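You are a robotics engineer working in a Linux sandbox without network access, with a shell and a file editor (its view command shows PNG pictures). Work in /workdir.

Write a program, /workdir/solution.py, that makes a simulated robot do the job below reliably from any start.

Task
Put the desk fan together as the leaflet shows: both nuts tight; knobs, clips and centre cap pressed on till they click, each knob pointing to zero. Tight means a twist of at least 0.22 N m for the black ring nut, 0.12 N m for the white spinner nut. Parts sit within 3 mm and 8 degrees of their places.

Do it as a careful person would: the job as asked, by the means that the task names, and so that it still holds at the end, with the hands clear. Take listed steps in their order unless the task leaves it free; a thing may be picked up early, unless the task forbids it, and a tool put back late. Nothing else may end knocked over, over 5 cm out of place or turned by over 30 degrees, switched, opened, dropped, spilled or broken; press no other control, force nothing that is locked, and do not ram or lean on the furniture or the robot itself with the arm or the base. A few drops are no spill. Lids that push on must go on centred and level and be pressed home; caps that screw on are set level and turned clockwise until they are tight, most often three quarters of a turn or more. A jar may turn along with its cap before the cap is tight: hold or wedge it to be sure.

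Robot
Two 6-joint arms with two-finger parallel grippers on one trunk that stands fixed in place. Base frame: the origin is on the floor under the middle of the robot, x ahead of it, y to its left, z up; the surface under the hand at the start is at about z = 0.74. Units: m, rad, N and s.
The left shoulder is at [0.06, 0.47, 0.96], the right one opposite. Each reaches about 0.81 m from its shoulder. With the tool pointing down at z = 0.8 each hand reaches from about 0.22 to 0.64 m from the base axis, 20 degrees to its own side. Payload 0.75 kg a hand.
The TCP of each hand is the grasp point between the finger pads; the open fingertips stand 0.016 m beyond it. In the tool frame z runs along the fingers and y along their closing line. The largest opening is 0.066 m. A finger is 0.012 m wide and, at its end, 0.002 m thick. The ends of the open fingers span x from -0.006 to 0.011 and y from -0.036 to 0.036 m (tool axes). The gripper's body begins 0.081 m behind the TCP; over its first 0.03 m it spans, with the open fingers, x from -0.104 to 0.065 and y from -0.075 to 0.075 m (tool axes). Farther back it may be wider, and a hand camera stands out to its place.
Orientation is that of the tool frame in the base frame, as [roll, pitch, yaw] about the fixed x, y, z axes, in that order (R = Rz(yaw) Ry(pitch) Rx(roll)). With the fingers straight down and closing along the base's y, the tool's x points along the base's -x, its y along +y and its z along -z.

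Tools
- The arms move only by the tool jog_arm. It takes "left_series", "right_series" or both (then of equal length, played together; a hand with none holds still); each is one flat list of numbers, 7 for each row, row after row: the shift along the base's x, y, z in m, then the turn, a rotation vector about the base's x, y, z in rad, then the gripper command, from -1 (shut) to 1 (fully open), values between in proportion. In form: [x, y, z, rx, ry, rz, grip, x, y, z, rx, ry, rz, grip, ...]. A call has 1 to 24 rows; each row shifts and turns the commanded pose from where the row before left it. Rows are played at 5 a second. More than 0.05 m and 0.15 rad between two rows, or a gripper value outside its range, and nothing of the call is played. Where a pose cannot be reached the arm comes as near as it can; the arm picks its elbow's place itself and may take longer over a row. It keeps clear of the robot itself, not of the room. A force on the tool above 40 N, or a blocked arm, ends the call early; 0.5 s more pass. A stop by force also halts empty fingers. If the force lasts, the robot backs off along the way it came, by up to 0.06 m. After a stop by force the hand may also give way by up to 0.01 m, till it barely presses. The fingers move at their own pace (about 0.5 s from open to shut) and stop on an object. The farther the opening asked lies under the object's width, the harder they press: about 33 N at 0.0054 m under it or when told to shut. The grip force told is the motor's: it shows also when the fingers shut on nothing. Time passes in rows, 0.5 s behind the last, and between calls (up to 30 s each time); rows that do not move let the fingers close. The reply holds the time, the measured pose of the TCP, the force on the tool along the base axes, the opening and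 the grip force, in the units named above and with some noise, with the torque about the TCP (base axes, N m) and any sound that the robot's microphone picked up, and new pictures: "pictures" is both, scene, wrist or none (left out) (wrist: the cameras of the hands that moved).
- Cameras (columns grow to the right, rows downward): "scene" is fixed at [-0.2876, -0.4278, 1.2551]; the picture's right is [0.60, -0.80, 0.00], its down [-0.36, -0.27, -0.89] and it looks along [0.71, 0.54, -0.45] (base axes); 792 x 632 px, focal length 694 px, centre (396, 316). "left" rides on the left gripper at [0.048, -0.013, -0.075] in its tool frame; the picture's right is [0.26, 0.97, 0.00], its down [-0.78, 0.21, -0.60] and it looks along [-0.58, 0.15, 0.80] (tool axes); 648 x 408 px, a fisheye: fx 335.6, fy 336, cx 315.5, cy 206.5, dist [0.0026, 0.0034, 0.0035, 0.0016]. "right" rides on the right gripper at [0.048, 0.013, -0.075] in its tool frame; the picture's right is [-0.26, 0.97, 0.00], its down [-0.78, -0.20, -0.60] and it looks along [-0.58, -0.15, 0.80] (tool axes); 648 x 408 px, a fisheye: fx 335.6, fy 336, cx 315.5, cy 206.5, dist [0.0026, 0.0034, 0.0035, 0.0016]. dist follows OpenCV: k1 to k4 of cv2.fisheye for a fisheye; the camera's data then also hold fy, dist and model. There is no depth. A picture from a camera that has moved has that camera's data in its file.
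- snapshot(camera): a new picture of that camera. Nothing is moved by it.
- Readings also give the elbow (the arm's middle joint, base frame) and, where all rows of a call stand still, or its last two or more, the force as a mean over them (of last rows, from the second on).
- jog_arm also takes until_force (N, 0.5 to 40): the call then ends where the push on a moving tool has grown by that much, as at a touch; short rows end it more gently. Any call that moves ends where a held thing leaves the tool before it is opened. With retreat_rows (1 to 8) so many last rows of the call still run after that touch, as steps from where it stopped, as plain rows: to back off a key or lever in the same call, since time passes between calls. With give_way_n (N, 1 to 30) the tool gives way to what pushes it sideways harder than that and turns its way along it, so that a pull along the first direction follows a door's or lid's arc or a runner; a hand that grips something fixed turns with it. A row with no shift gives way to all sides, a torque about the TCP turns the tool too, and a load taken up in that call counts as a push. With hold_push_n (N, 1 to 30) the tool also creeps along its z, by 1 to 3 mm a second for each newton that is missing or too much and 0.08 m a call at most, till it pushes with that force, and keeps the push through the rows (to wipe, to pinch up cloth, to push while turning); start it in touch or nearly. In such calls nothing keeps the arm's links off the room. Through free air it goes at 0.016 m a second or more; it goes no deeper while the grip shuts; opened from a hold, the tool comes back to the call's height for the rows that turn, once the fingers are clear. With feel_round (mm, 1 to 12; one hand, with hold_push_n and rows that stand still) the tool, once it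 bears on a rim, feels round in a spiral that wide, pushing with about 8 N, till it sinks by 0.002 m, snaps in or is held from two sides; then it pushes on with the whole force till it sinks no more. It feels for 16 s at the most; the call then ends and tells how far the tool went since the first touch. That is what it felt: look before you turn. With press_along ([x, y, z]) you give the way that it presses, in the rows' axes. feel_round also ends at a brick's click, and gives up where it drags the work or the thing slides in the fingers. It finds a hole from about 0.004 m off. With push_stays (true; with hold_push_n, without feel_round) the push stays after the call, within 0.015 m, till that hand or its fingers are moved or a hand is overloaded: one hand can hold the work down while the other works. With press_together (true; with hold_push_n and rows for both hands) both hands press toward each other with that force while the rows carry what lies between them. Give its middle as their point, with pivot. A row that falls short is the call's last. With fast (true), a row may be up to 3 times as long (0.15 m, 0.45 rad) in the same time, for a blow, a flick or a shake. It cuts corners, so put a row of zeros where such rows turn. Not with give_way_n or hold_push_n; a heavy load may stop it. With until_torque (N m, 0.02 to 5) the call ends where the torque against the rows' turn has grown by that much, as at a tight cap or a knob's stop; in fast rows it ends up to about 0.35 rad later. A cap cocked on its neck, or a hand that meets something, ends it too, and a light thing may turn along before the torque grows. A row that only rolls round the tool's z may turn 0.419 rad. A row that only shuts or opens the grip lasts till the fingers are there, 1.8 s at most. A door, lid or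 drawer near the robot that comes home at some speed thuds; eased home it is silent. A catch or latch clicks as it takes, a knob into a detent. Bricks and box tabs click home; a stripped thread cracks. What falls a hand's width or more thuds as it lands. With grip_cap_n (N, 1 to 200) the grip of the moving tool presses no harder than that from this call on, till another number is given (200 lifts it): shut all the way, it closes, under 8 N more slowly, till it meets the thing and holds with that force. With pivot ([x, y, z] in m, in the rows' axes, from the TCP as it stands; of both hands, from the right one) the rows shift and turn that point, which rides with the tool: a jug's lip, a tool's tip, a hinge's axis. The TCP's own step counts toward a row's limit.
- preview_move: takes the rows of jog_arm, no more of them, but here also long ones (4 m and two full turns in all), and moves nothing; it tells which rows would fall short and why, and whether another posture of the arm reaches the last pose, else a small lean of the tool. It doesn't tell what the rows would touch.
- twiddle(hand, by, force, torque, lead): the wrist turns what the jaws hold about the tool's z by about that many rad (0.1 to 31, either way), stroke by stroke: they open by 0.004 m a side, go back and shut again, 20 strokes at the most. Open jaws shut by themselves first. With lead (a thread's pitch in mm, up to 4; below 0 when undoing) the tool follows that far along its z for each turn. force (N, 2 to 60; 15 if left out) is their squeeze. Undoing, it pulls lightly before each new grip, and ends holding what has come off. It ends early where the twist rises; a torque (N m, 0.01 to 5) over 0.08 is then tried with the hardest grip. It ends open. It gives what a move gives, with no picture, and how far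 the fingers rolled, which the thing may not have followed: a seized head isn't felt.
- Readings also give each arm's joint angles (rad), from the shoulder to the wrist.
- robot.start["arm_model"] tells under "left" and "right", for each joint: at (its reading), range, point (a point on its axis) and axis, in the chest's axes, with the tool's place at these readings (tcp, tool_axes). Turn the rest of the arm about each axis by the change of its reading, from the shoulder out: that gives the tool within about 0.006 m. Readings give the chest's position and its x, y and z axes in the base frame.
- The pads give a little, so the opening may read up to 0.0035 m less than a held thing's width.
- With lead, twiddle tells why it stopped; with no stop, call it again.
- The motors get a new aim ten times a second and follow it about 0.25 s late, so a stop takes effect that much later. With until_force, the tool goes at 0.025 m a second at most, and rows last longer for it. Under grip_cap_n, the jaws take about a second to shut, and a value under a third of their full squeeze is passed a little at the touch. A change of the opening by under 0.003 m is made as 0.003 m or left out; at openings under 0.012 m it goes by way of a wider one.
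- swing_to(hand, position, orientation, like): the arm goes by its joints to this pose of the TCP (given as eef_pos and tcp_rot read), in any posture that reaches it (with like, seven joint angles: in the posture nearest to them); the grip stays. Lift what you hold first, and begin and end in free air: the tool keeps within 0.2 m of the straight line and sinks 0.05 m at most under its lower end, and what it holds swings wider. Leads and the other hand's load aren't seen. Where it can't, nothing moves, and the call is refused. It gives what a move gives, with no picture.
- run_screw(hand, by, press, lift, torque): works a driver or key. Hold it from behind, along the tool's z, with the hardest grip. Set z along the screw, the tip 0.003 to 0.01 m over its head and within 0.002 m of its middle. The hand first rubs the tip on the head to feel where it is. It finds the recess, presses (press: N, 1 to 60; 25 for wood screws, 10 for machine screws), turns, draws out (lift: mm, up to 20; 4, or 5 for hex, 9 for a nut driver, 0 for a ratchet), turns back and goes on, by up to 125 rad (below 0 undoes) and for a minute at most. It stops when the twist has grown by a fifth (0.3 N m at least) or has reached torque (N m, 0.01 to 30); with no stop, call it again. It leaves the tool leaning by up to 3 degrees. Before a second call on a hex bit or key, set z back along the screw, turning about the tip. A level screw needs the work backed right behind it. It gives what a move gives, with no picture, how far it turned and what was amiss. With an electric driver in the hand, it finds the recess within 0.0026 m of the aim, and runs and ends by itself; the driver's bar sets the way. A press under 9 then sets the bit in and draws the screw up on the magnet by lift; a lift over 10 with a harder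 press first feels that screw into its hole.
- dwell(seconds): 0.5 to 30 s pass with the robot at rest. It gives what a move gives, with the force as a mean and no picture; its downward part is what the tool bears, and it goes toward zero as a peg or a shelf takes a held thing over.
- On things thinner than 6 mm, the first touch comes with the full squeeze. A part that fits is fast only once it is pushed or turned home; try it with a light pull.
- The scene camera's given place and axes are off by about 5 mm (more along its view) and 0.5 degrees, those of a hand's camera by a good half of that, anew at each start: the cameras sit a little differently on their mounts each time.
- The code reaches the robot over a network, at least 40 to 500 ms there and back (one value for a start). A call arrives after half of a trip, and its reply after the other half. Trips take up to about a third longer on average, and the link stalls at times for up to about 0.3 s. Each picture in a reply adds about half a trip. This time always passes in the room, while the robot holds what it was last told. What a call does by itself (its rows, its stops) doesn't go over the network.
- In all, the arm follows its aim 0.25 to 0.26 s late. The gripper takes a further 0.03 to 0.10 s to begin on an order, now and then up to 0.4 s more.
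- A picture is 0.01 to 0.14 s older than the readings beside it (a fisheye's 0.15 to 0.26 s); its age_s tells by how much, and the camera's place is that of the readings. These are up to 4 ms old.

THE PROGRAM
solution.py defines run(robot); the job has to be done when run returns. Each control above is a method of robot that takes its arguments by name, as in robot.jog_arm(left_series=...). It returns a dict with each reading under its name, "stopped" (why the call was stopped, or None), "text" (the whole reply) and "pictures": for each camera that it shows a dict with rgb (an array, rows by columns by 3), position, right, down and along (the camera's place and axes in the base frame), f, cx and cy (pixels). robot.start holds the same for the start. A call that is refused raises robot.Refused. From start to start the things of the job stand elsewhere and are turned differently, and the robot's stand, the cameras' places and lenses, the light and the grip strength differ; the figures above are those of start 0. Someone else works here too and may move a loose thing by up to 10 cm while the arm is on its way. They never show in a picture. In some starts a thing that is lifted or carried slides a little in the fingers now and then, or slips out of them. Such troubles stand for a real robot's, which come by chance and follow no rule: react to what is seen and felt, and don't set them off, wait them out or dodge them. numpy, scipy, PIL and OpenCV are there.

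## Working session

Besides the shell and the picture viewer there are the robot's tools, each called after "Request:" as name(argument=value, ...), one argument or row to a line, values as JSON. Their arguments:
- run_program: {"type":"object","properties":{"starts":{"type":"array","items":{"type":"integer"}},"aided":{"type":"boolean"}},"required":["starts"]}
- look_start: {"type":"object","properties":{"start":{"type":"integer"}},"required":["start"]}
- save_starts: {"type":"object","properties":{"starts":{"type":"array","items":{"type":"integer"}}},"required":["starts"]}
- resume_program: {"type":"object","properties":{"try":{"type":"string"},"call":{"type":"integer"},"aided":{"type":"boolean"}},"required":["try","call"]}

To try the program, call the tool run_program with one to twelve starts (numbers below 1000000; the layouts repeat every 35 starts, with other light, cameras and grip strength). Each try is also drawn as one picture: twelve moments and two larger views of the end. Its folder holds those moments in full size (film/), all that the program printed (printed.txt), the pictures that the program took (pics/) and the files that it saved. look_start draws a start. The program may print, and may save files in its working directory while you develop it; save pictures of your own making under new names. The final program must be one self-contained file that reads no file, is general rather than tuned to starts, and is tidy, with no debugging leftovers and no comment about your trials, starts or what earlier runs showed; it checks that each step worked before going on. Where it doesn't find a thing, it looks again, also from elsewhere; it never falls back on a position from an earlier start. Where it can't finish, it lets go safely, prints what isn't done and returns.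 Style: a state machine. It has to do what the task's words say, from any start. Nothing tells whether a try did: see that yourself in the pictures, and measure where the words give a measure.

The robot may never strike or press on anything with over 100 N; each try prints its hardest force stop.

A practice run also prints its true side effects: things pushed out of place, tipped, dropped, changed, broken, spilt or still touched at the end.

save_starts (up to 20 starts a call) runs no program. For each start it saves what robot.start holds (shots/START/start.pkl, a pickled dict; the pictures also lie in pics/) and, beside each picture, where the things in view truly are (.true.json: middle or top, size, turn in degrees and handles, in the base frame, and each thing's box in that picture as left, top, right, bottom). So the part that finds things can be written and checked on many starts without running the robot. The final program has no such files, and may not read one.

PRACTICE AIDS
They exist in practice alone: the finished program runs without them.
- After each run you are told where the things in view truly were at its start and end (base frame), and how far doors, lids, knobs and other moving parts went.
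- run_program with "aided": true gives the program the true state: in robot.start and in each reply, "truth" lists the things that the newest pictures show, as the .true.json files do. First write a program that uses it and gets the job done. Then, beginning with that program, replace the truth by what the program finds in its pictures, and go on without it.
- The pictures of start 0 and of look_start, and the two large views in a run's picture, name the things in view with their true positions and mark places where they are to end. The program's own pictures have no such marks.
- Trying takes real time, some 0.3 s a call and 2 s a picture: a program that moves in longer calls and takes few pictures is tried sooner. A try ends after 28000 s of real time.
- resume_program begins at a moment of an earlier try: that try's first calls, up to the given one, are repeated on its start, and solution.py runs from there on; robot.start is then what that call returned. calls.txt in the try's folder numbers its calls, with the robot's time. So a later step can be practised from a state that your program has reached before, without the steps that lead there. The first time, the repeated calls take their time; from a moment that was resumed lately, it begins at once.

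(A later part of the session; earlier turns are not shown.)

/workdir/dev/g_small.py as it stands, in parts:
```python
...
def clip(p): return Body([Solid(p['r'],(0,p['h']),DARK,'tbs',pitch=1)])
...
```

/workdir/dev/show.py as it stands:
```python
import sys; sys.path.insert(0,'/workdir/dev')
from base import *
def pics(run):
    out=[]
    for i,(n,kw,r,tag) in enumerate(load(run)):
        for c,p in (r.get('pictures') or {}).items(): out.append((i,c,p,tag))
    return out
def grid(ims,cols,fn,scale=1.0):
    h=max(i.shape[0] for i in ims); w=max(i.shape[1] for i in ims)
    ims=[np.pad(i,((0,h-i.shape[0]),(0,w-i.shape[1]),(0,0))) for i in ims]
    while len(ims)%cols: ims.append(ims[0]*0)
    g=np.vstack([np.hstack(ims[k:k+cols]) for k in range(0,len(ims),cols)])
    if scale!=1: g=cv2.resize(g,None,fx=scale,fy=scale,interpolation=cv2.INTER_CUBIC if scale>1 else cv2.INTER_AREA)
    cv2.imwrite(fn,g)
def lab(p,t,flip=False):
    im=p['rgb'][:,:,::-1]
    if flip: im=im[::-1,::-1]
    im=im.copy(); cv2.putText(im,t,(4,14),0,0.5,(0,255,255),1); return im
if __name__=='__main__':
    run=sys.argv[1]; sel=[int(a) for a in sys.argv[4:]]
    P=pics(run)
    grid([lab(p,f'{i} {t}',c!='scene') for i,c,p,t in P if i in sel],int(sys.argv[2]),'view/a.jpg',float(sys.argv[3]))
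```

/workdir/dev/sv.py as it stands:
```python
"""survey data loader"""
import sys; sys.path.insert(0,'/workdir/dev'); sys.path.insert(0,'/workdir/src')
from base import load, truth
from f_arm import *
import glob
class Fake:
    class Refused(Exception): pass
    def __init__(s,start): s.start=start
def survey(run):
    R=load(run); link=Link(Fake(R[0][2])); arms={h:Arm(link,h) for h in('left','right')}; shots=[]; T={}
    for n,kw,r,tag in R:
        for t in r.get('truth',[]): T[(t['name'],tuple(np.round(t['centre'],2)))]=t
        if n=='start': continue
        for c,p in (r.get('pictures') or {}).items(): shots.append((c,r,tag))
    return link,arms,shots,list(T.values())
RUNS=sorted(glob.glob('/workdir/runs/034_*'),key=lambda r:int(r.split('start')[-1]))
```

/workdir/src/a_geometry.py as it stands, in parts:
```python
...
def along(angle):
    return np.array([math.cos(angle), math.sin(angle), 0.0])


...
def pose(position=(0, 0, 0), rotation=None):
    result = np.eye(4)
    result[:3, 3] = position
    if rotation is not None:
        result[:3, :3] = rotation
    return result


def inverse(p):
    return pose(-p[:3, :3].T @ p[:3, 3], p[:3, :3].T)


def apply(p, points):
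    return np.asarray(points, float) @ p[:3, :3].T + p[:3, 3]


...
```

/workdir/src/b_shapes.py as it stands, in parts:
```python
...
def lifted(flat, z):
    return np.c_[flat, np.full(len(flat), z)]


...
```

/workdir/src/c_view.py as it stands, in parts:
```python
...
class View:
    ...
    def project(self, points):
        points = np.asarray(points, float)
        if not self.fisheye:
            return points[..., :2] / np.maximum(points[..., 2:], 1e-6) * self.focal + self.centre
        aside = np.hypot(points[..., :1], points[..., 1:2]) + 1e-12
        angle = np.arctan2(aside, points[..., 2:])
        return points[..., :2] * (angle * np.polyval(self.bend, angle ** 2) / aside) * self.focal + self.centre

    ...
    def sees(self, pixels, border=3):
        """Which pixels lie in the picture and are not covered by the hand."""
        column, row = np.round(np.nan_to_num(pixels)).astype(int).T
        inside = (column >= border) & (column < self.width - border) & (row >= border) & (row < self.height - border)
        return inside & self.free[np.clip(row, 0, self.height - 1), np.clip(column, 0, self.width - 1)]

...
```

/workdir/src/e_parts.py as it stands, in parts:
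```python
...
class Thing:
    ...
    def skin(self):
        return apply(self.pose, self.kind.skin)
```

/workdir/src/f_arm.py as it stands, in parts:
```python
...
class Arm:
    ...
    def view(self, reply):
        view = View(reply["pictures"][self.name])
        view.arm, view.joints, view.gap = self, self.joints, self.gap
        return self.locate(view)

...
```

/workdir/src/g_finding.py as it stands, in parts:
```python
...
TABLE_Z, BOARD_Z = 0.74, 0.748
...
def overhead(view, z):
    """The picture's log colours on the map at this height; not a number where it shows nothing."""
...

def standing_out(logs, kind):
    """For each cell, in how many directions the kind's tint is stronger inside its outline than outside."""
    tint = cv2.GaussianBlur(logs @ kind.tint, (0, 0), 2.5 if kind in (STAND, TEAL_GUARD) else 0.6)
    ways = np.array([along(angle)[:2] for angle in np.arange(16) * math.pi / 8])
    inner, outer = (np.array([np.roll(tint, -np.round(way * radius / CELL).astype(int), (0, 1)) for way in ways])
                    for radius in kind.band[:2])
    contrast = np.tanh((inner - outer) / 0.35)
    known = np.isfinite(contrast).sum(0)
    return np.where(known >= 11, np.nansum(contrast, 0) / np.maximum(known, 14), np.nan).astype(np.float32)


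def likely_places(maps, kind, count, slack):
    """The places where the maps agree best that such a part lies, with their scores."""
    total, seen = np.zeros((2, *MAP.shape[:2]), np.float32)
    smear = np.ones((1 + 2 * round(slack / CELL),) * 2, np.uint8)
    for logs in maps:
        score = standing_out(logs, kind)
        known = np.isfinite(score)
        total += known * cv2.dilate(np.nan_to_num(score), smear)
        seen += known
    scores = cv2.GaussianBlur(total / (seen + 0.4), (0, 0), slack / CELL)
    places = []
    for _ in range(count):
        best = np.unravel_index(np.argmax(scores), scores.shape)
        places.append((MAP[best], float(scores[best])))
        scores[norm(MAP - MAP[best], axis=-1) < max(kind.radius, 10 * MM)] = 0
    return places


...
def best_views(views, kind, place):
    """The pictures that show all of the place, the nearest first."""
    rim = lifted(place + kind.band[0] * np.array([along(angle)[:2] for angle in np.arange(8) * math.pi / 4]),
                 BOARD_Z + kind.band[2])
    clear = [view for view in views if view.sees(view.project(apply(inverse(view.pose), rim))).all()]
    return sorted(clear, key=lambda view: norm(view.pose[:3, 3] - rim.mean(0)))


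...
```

View /workdir/view/a.jpg

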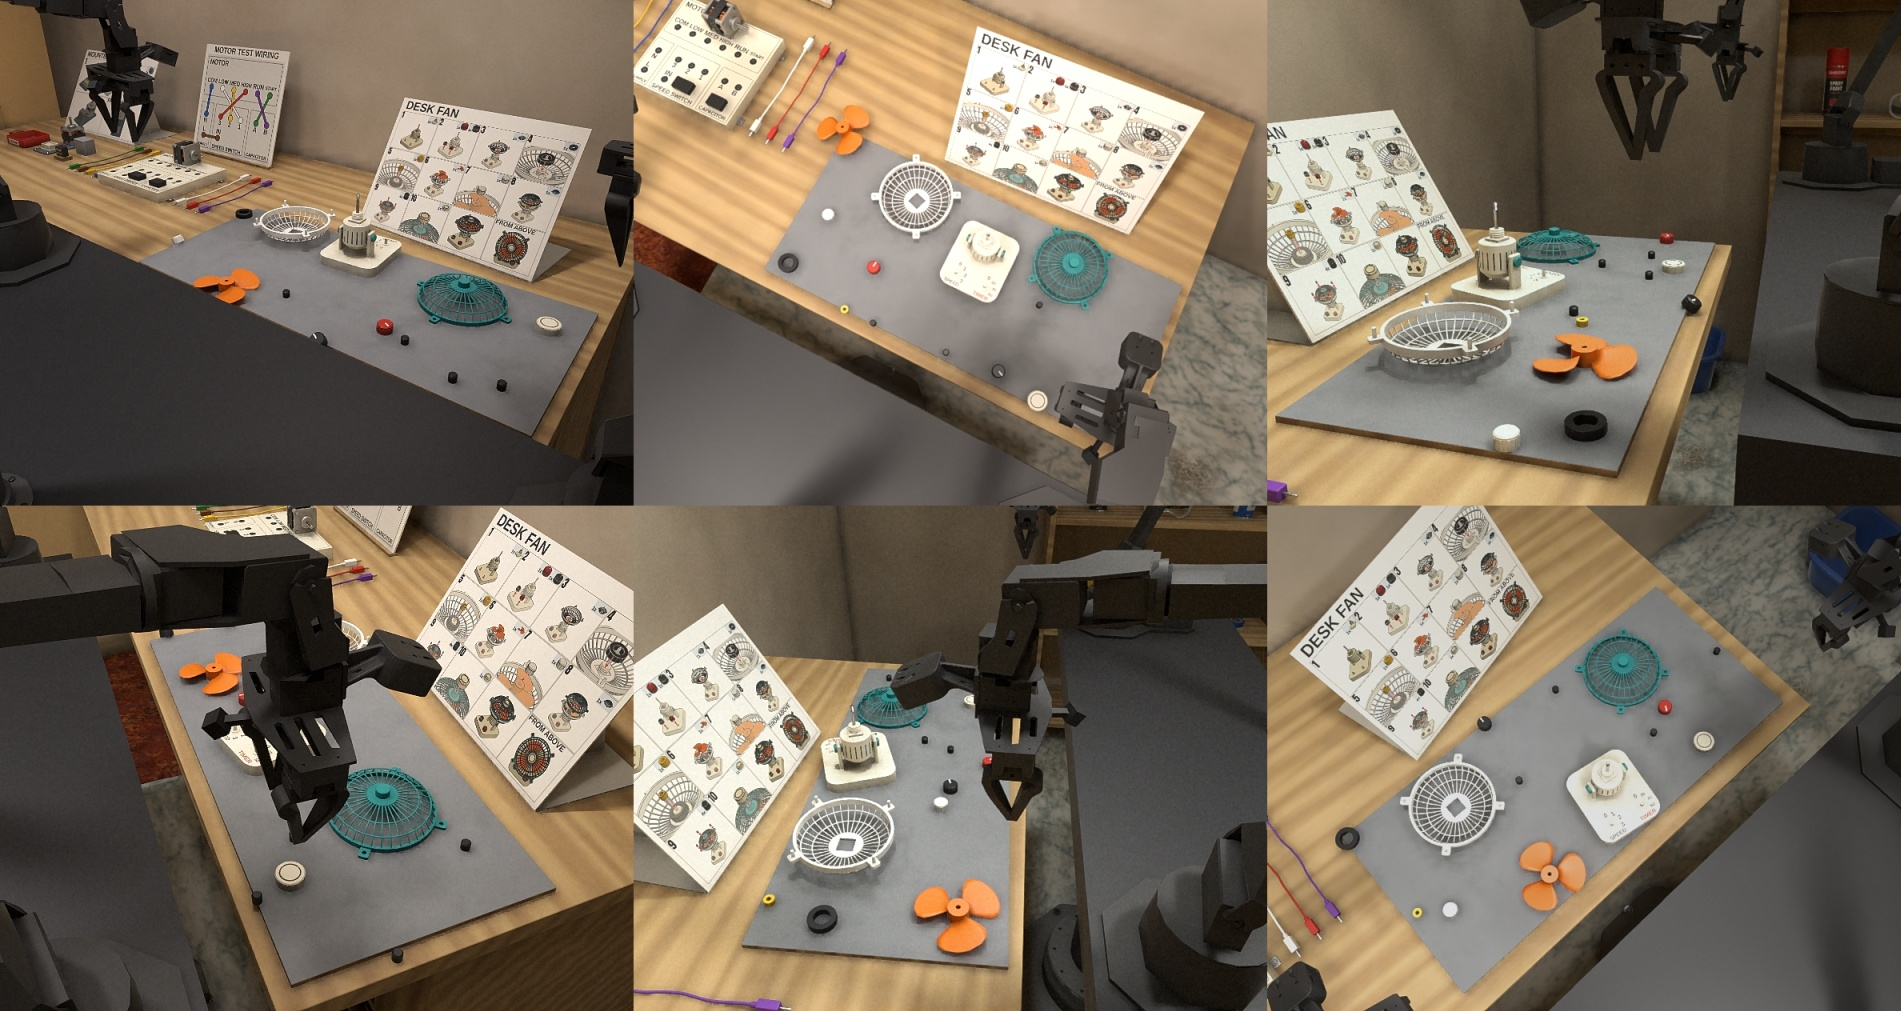

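View /workdir/view/b.jpg

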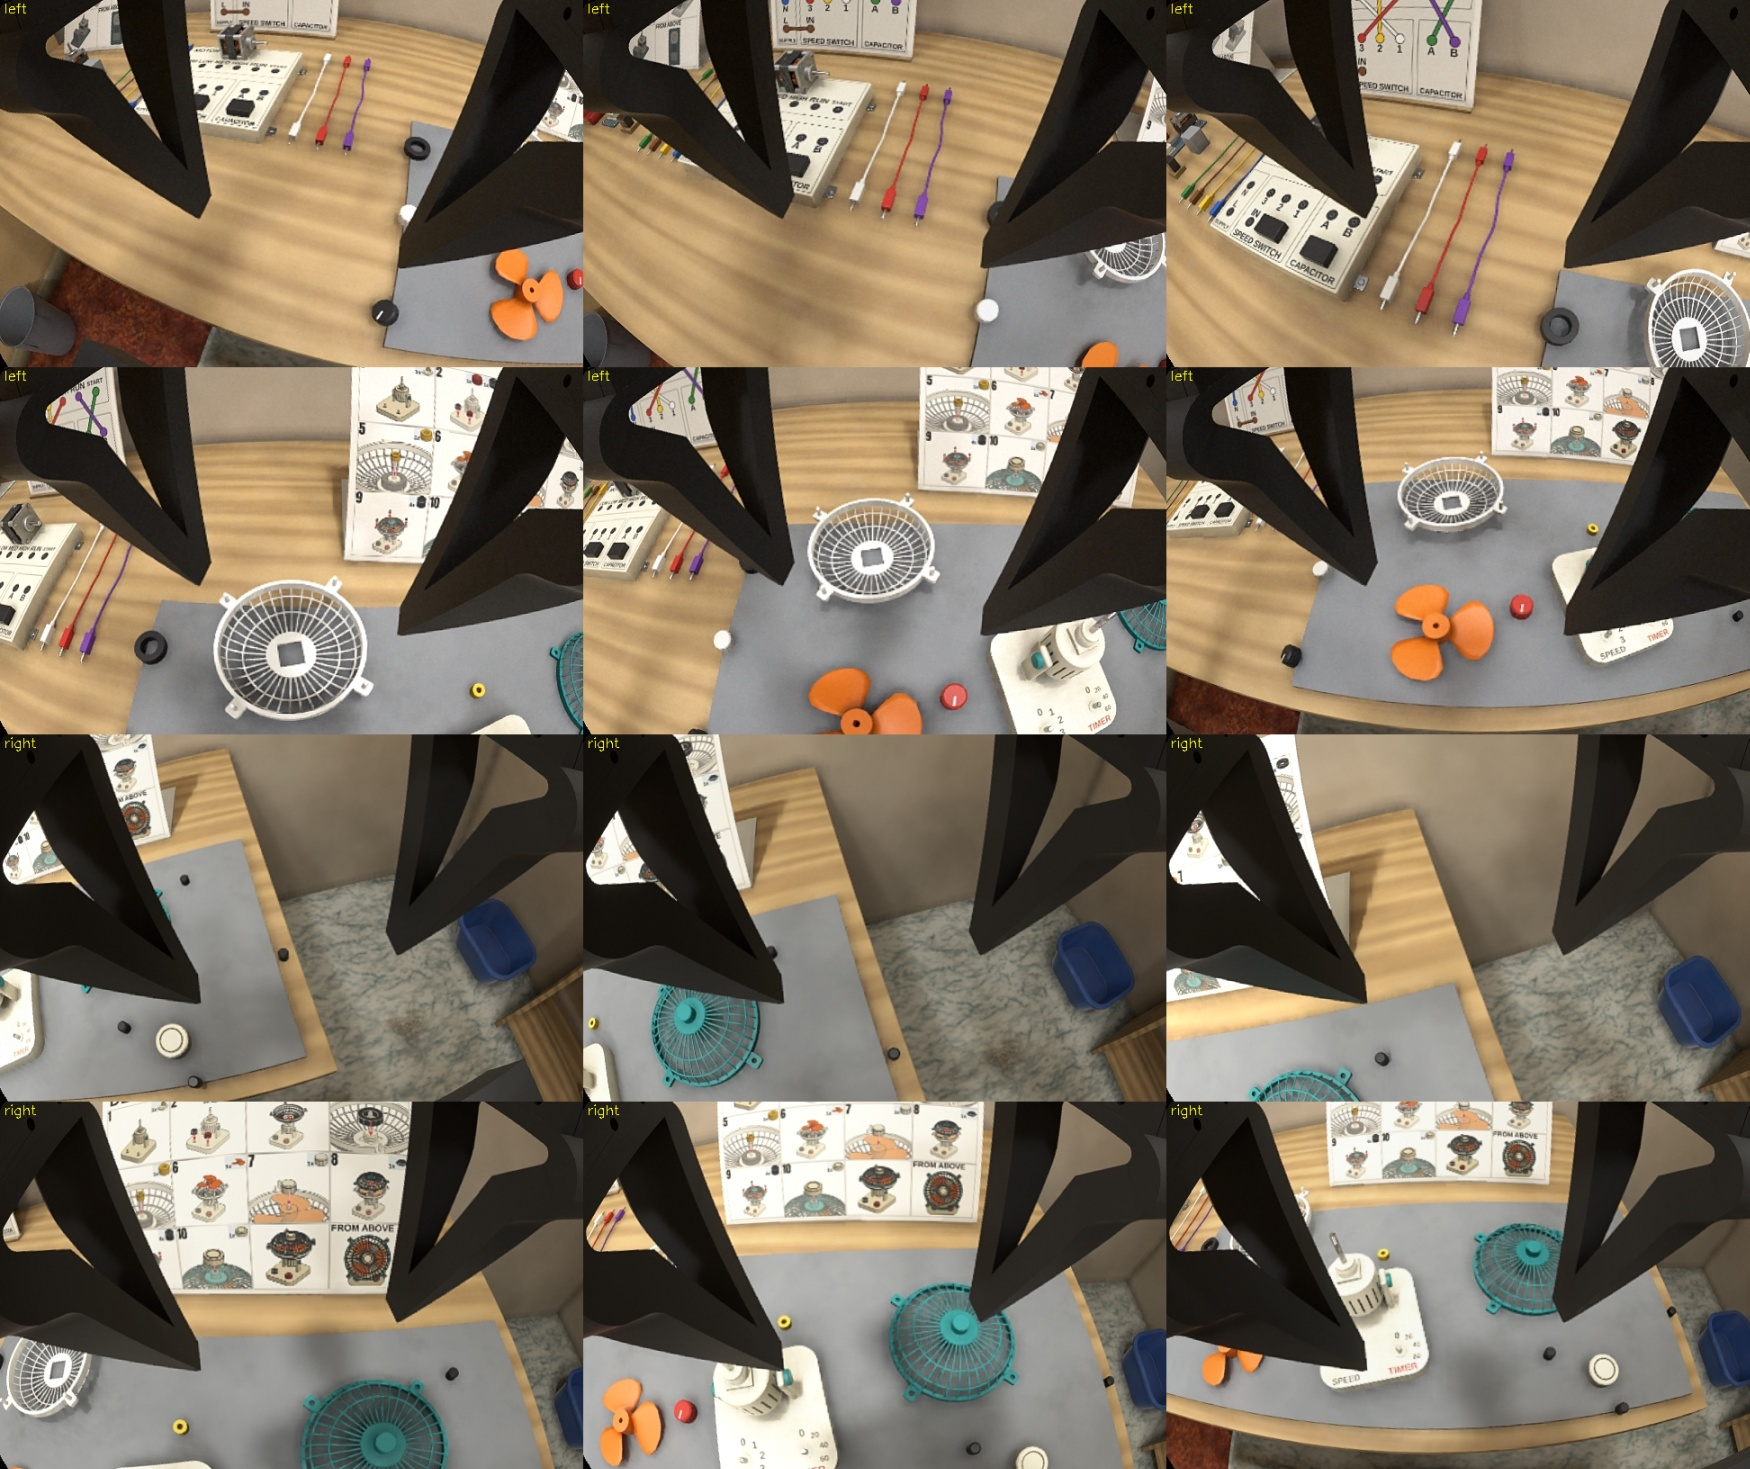

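```bash
cd /workdir; python3 - <<'E'
import re
s=open('src/g_finding.py').read()
s=s.replace('''def standing_out(logs, kind):
    """For each cell, in how many directions the kind's tint is stronger inside its outline than outside."""
    tint = cv2.GaussianBlur(logs @ kind.tint, (0, 0), 2.5 if kind in (STAND, TEAL_GUARD) else 0.6)
''','''def merged(maps):
    """One map that holds the middle value of all that show a cell."""
    ordered = np.sort(maps, 0)
    known = np.isfinite(ordered).sum(0, keepdims=True)
    return sum(np.take_along_axis(ordered, np.maximum(known - k, 0) // 2, 0)[0] for k in (0, 1)) / 2


def standing_out(logs, kind):
    """For each cell, in how many directions the kind's tint is stronger inside its outline than outside."""
    tint = cv2.GaussianBlur(logs @ kind.tint, (0, 0), 2.5 if kind in (STAND, TEAL_GUARD) else 0.6)
''')
s=s.replace('''    for logs in maps:
        score = standing_out(logs, kind)''','''    for logs in maps if kind.small else [merged(maps)]:
        score = standing_out(logs, kind)''')
s=s.replace('''    """The pictures that show all of the place, the nearest first."""
    rim = lifted(place + kind.band[0] * np.array([along(angle)[:2] for angle in np.arange(8) * math.pi / 4]),
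                 BOARD_Z + kind.band[2])
    clear = [view for view in views if view.sees(view.project(apply(inverse(view.pose), rim))).all()]
    return sorted(clear, key=lambda view: norm(view.pose[:3, 3] - rim.mean(0)))
''','''    """The pictures that show most of such a part at the place, the nearest and fullest first."""
    points = kind.skin[::7] + [*place, BOARD_Z]
    shares = {view: view.sees(view.project(apply(inverse(view.pose), points))).mean() for view in views}
    return sorted((view for view in views if shares[view] > (0.95 if kind.small else 0.5)),
                  key=lambda view: norm(view.pose[:3, 3] - points.mean(0)) / shares[view])
''')
open('src/g_finding.py','w').write(s)
E
cd dev; (python3 t_cal.py 0 > /tmp/o0 2>&1 &  python3 t_cal.py 1 > /tmp/o1 2>&1; wait); cat /tmp/o0 /tmp/o1
```

```text
/workdir/runs/034_start0 the stand is not in sight [0.21, 0.14, 0.28, 0.16, 0.14]
_start4 mount 0.91 stand [-9.7  5.6  2.8] [0.67, 0.73, 0.71, 0.22, 0.23] cal [3.9 4.4 0.5] [l 0.73 l 0.75 l 0.67 l 0.71 l 0.77 l 0.76 l 0.67 r 0.63 l 0.67 l 0.73 r 0.67 l 0.71 l 0.81] 0 5 7
start12 mount 0.89 stand [ 5.  -3.2  0.7] [0.73, 0.73, 0.72, 0.23] cal [-2.2 -1.2  0.2] [r 0.8 l 0.68 l 0.69 l 0.73 l 0.76 r 0.67 l 0.75 l 0.73 l 0.73 l 0.71 r 0.86 r 0.73] 0 4 7
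start18 mount 0.0 stand [-5.8 14.   5.7] [0.38, 0.37, 0.47, 0.67, 0.7, 0.7] cal [4.9 6.8 0. ] [r 0.68 l 0.78 r 0.76 l 0.78 r 0.77 r 0.66 l 0.78 r 0.7 r 0.67 r 0.7 l 0.83 l 0.78 r 0.76] 0 6 7
/workdir/runs/034_start25 the stand is not in sight [0.19, 0.11, 0.31, 0.32, 0.27]
start32 mount 0.97 stand [-1.4 -6.5  0.7] [0.19, 0.81, 0.78, 0.79] cal [-3.  -2.5  0.2] [l 0.78 l 0.77 r 0.7 l 0.82 r 0.7 l 0.81 l 0.78 l 0.81 l 0.79 r 0.73] 0 4 5
_start2 mount 0.0 stand [ 2.  -0.1 -3.8] [0.67, 0.77, 0.76, 0.24, 0.34, 0.33] cal [-3.2  0.9 -0. ] [r 0.77 r 0.74 r 0.66 r 0.75 r 0.78 r 0.64 l 0.71 r 0.76 r 0.67 r 0.77 l 0.74 r 0.76 r 0.71 l 0.72] 1 6 8
_start7 mount 0.9 stand [-3.4 13.1  2.2] [0.41, 0.38, 0.48, 0.72, 0.82, 0.72] cal [-2.8  0.7 -0.2] [r 0.81 l 0.84 r 0.76 l 0.77 r 0.79 r 0.64 l 0.7 l 0.73 r 0.8 r 0.68 r 0.81 l 0.81 r 0.72 l 0.72 r 0.82] 1 6 9
start14 mount 0.92 stand [16.2 -4.8  1.2] [0.67, 0.54, 0.77, 0.26, 0.32, 0.35] cal [-0.9  2.2  0.3] [l 0.79 r 0.79 r 0.64 l 0.75 r 0.71 l 0.77 l 0.65 r 0.69 r 0.64 r 0.7 r 0.65 r 0.74 l 0.79 r 0.54 r 0.67 l 0.77 r 0.69] 1 6 9
/workdir/runs/034_start22 the stand is not in sight [0.24, 0.19, 0.22, 0.17]
start30 mount 0.94 stand [10.7 11.5  1.4] [0.66, 0.65, 0.75, 0.15, 0.1] cal [3.4 2.2 0. ] [r 0.73 l 0.79 l 0.7 l 0.67 l 0.7 r 0.71 r 0.75 r 0.75 l 0.76 l 0.65 l 0.75 r 0.74 r 0.66 l 0.74] 0 4 7
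/workdir/runs/034_start33 too few pictures show the stand [0.73, 0.76, 0.75, 0.22, 0.21]
```

```bash
cd /workdir/dev; cat > t_map.py <<'E'
from t_cal import *
from show import grid
ims=[]
for s in sys.argv[1:]:
    link,arms,shots,T=survey(f'/workdir/runs/034_start{s}'); V=[]
    for c,r,tag in shots:
        if tag!='survey': continue
        link.latest=r; V.append(arms[c].view(r))
    m=merged([overhead(v,BOARD_Z+.03) for v in V]); sc=standing_out(m,STAND)
    im=np.nan_to_num(np.exp(m)-12).clip(0,255).astype(np.uint8)[:,:,::-1].copy(); ims.append(im[::-1,::-1])
    g=np.nan_to_num(sc*127+128).clip(0,255).astype(np.uint8); ims.append(np.dstack([g]*3)[::-1,::-1])
grid(ims,2,'/workdir/view/a.jpg',1.0)
E
python3 t_map.py 0 22 25 33
```

```text
(no output)
```

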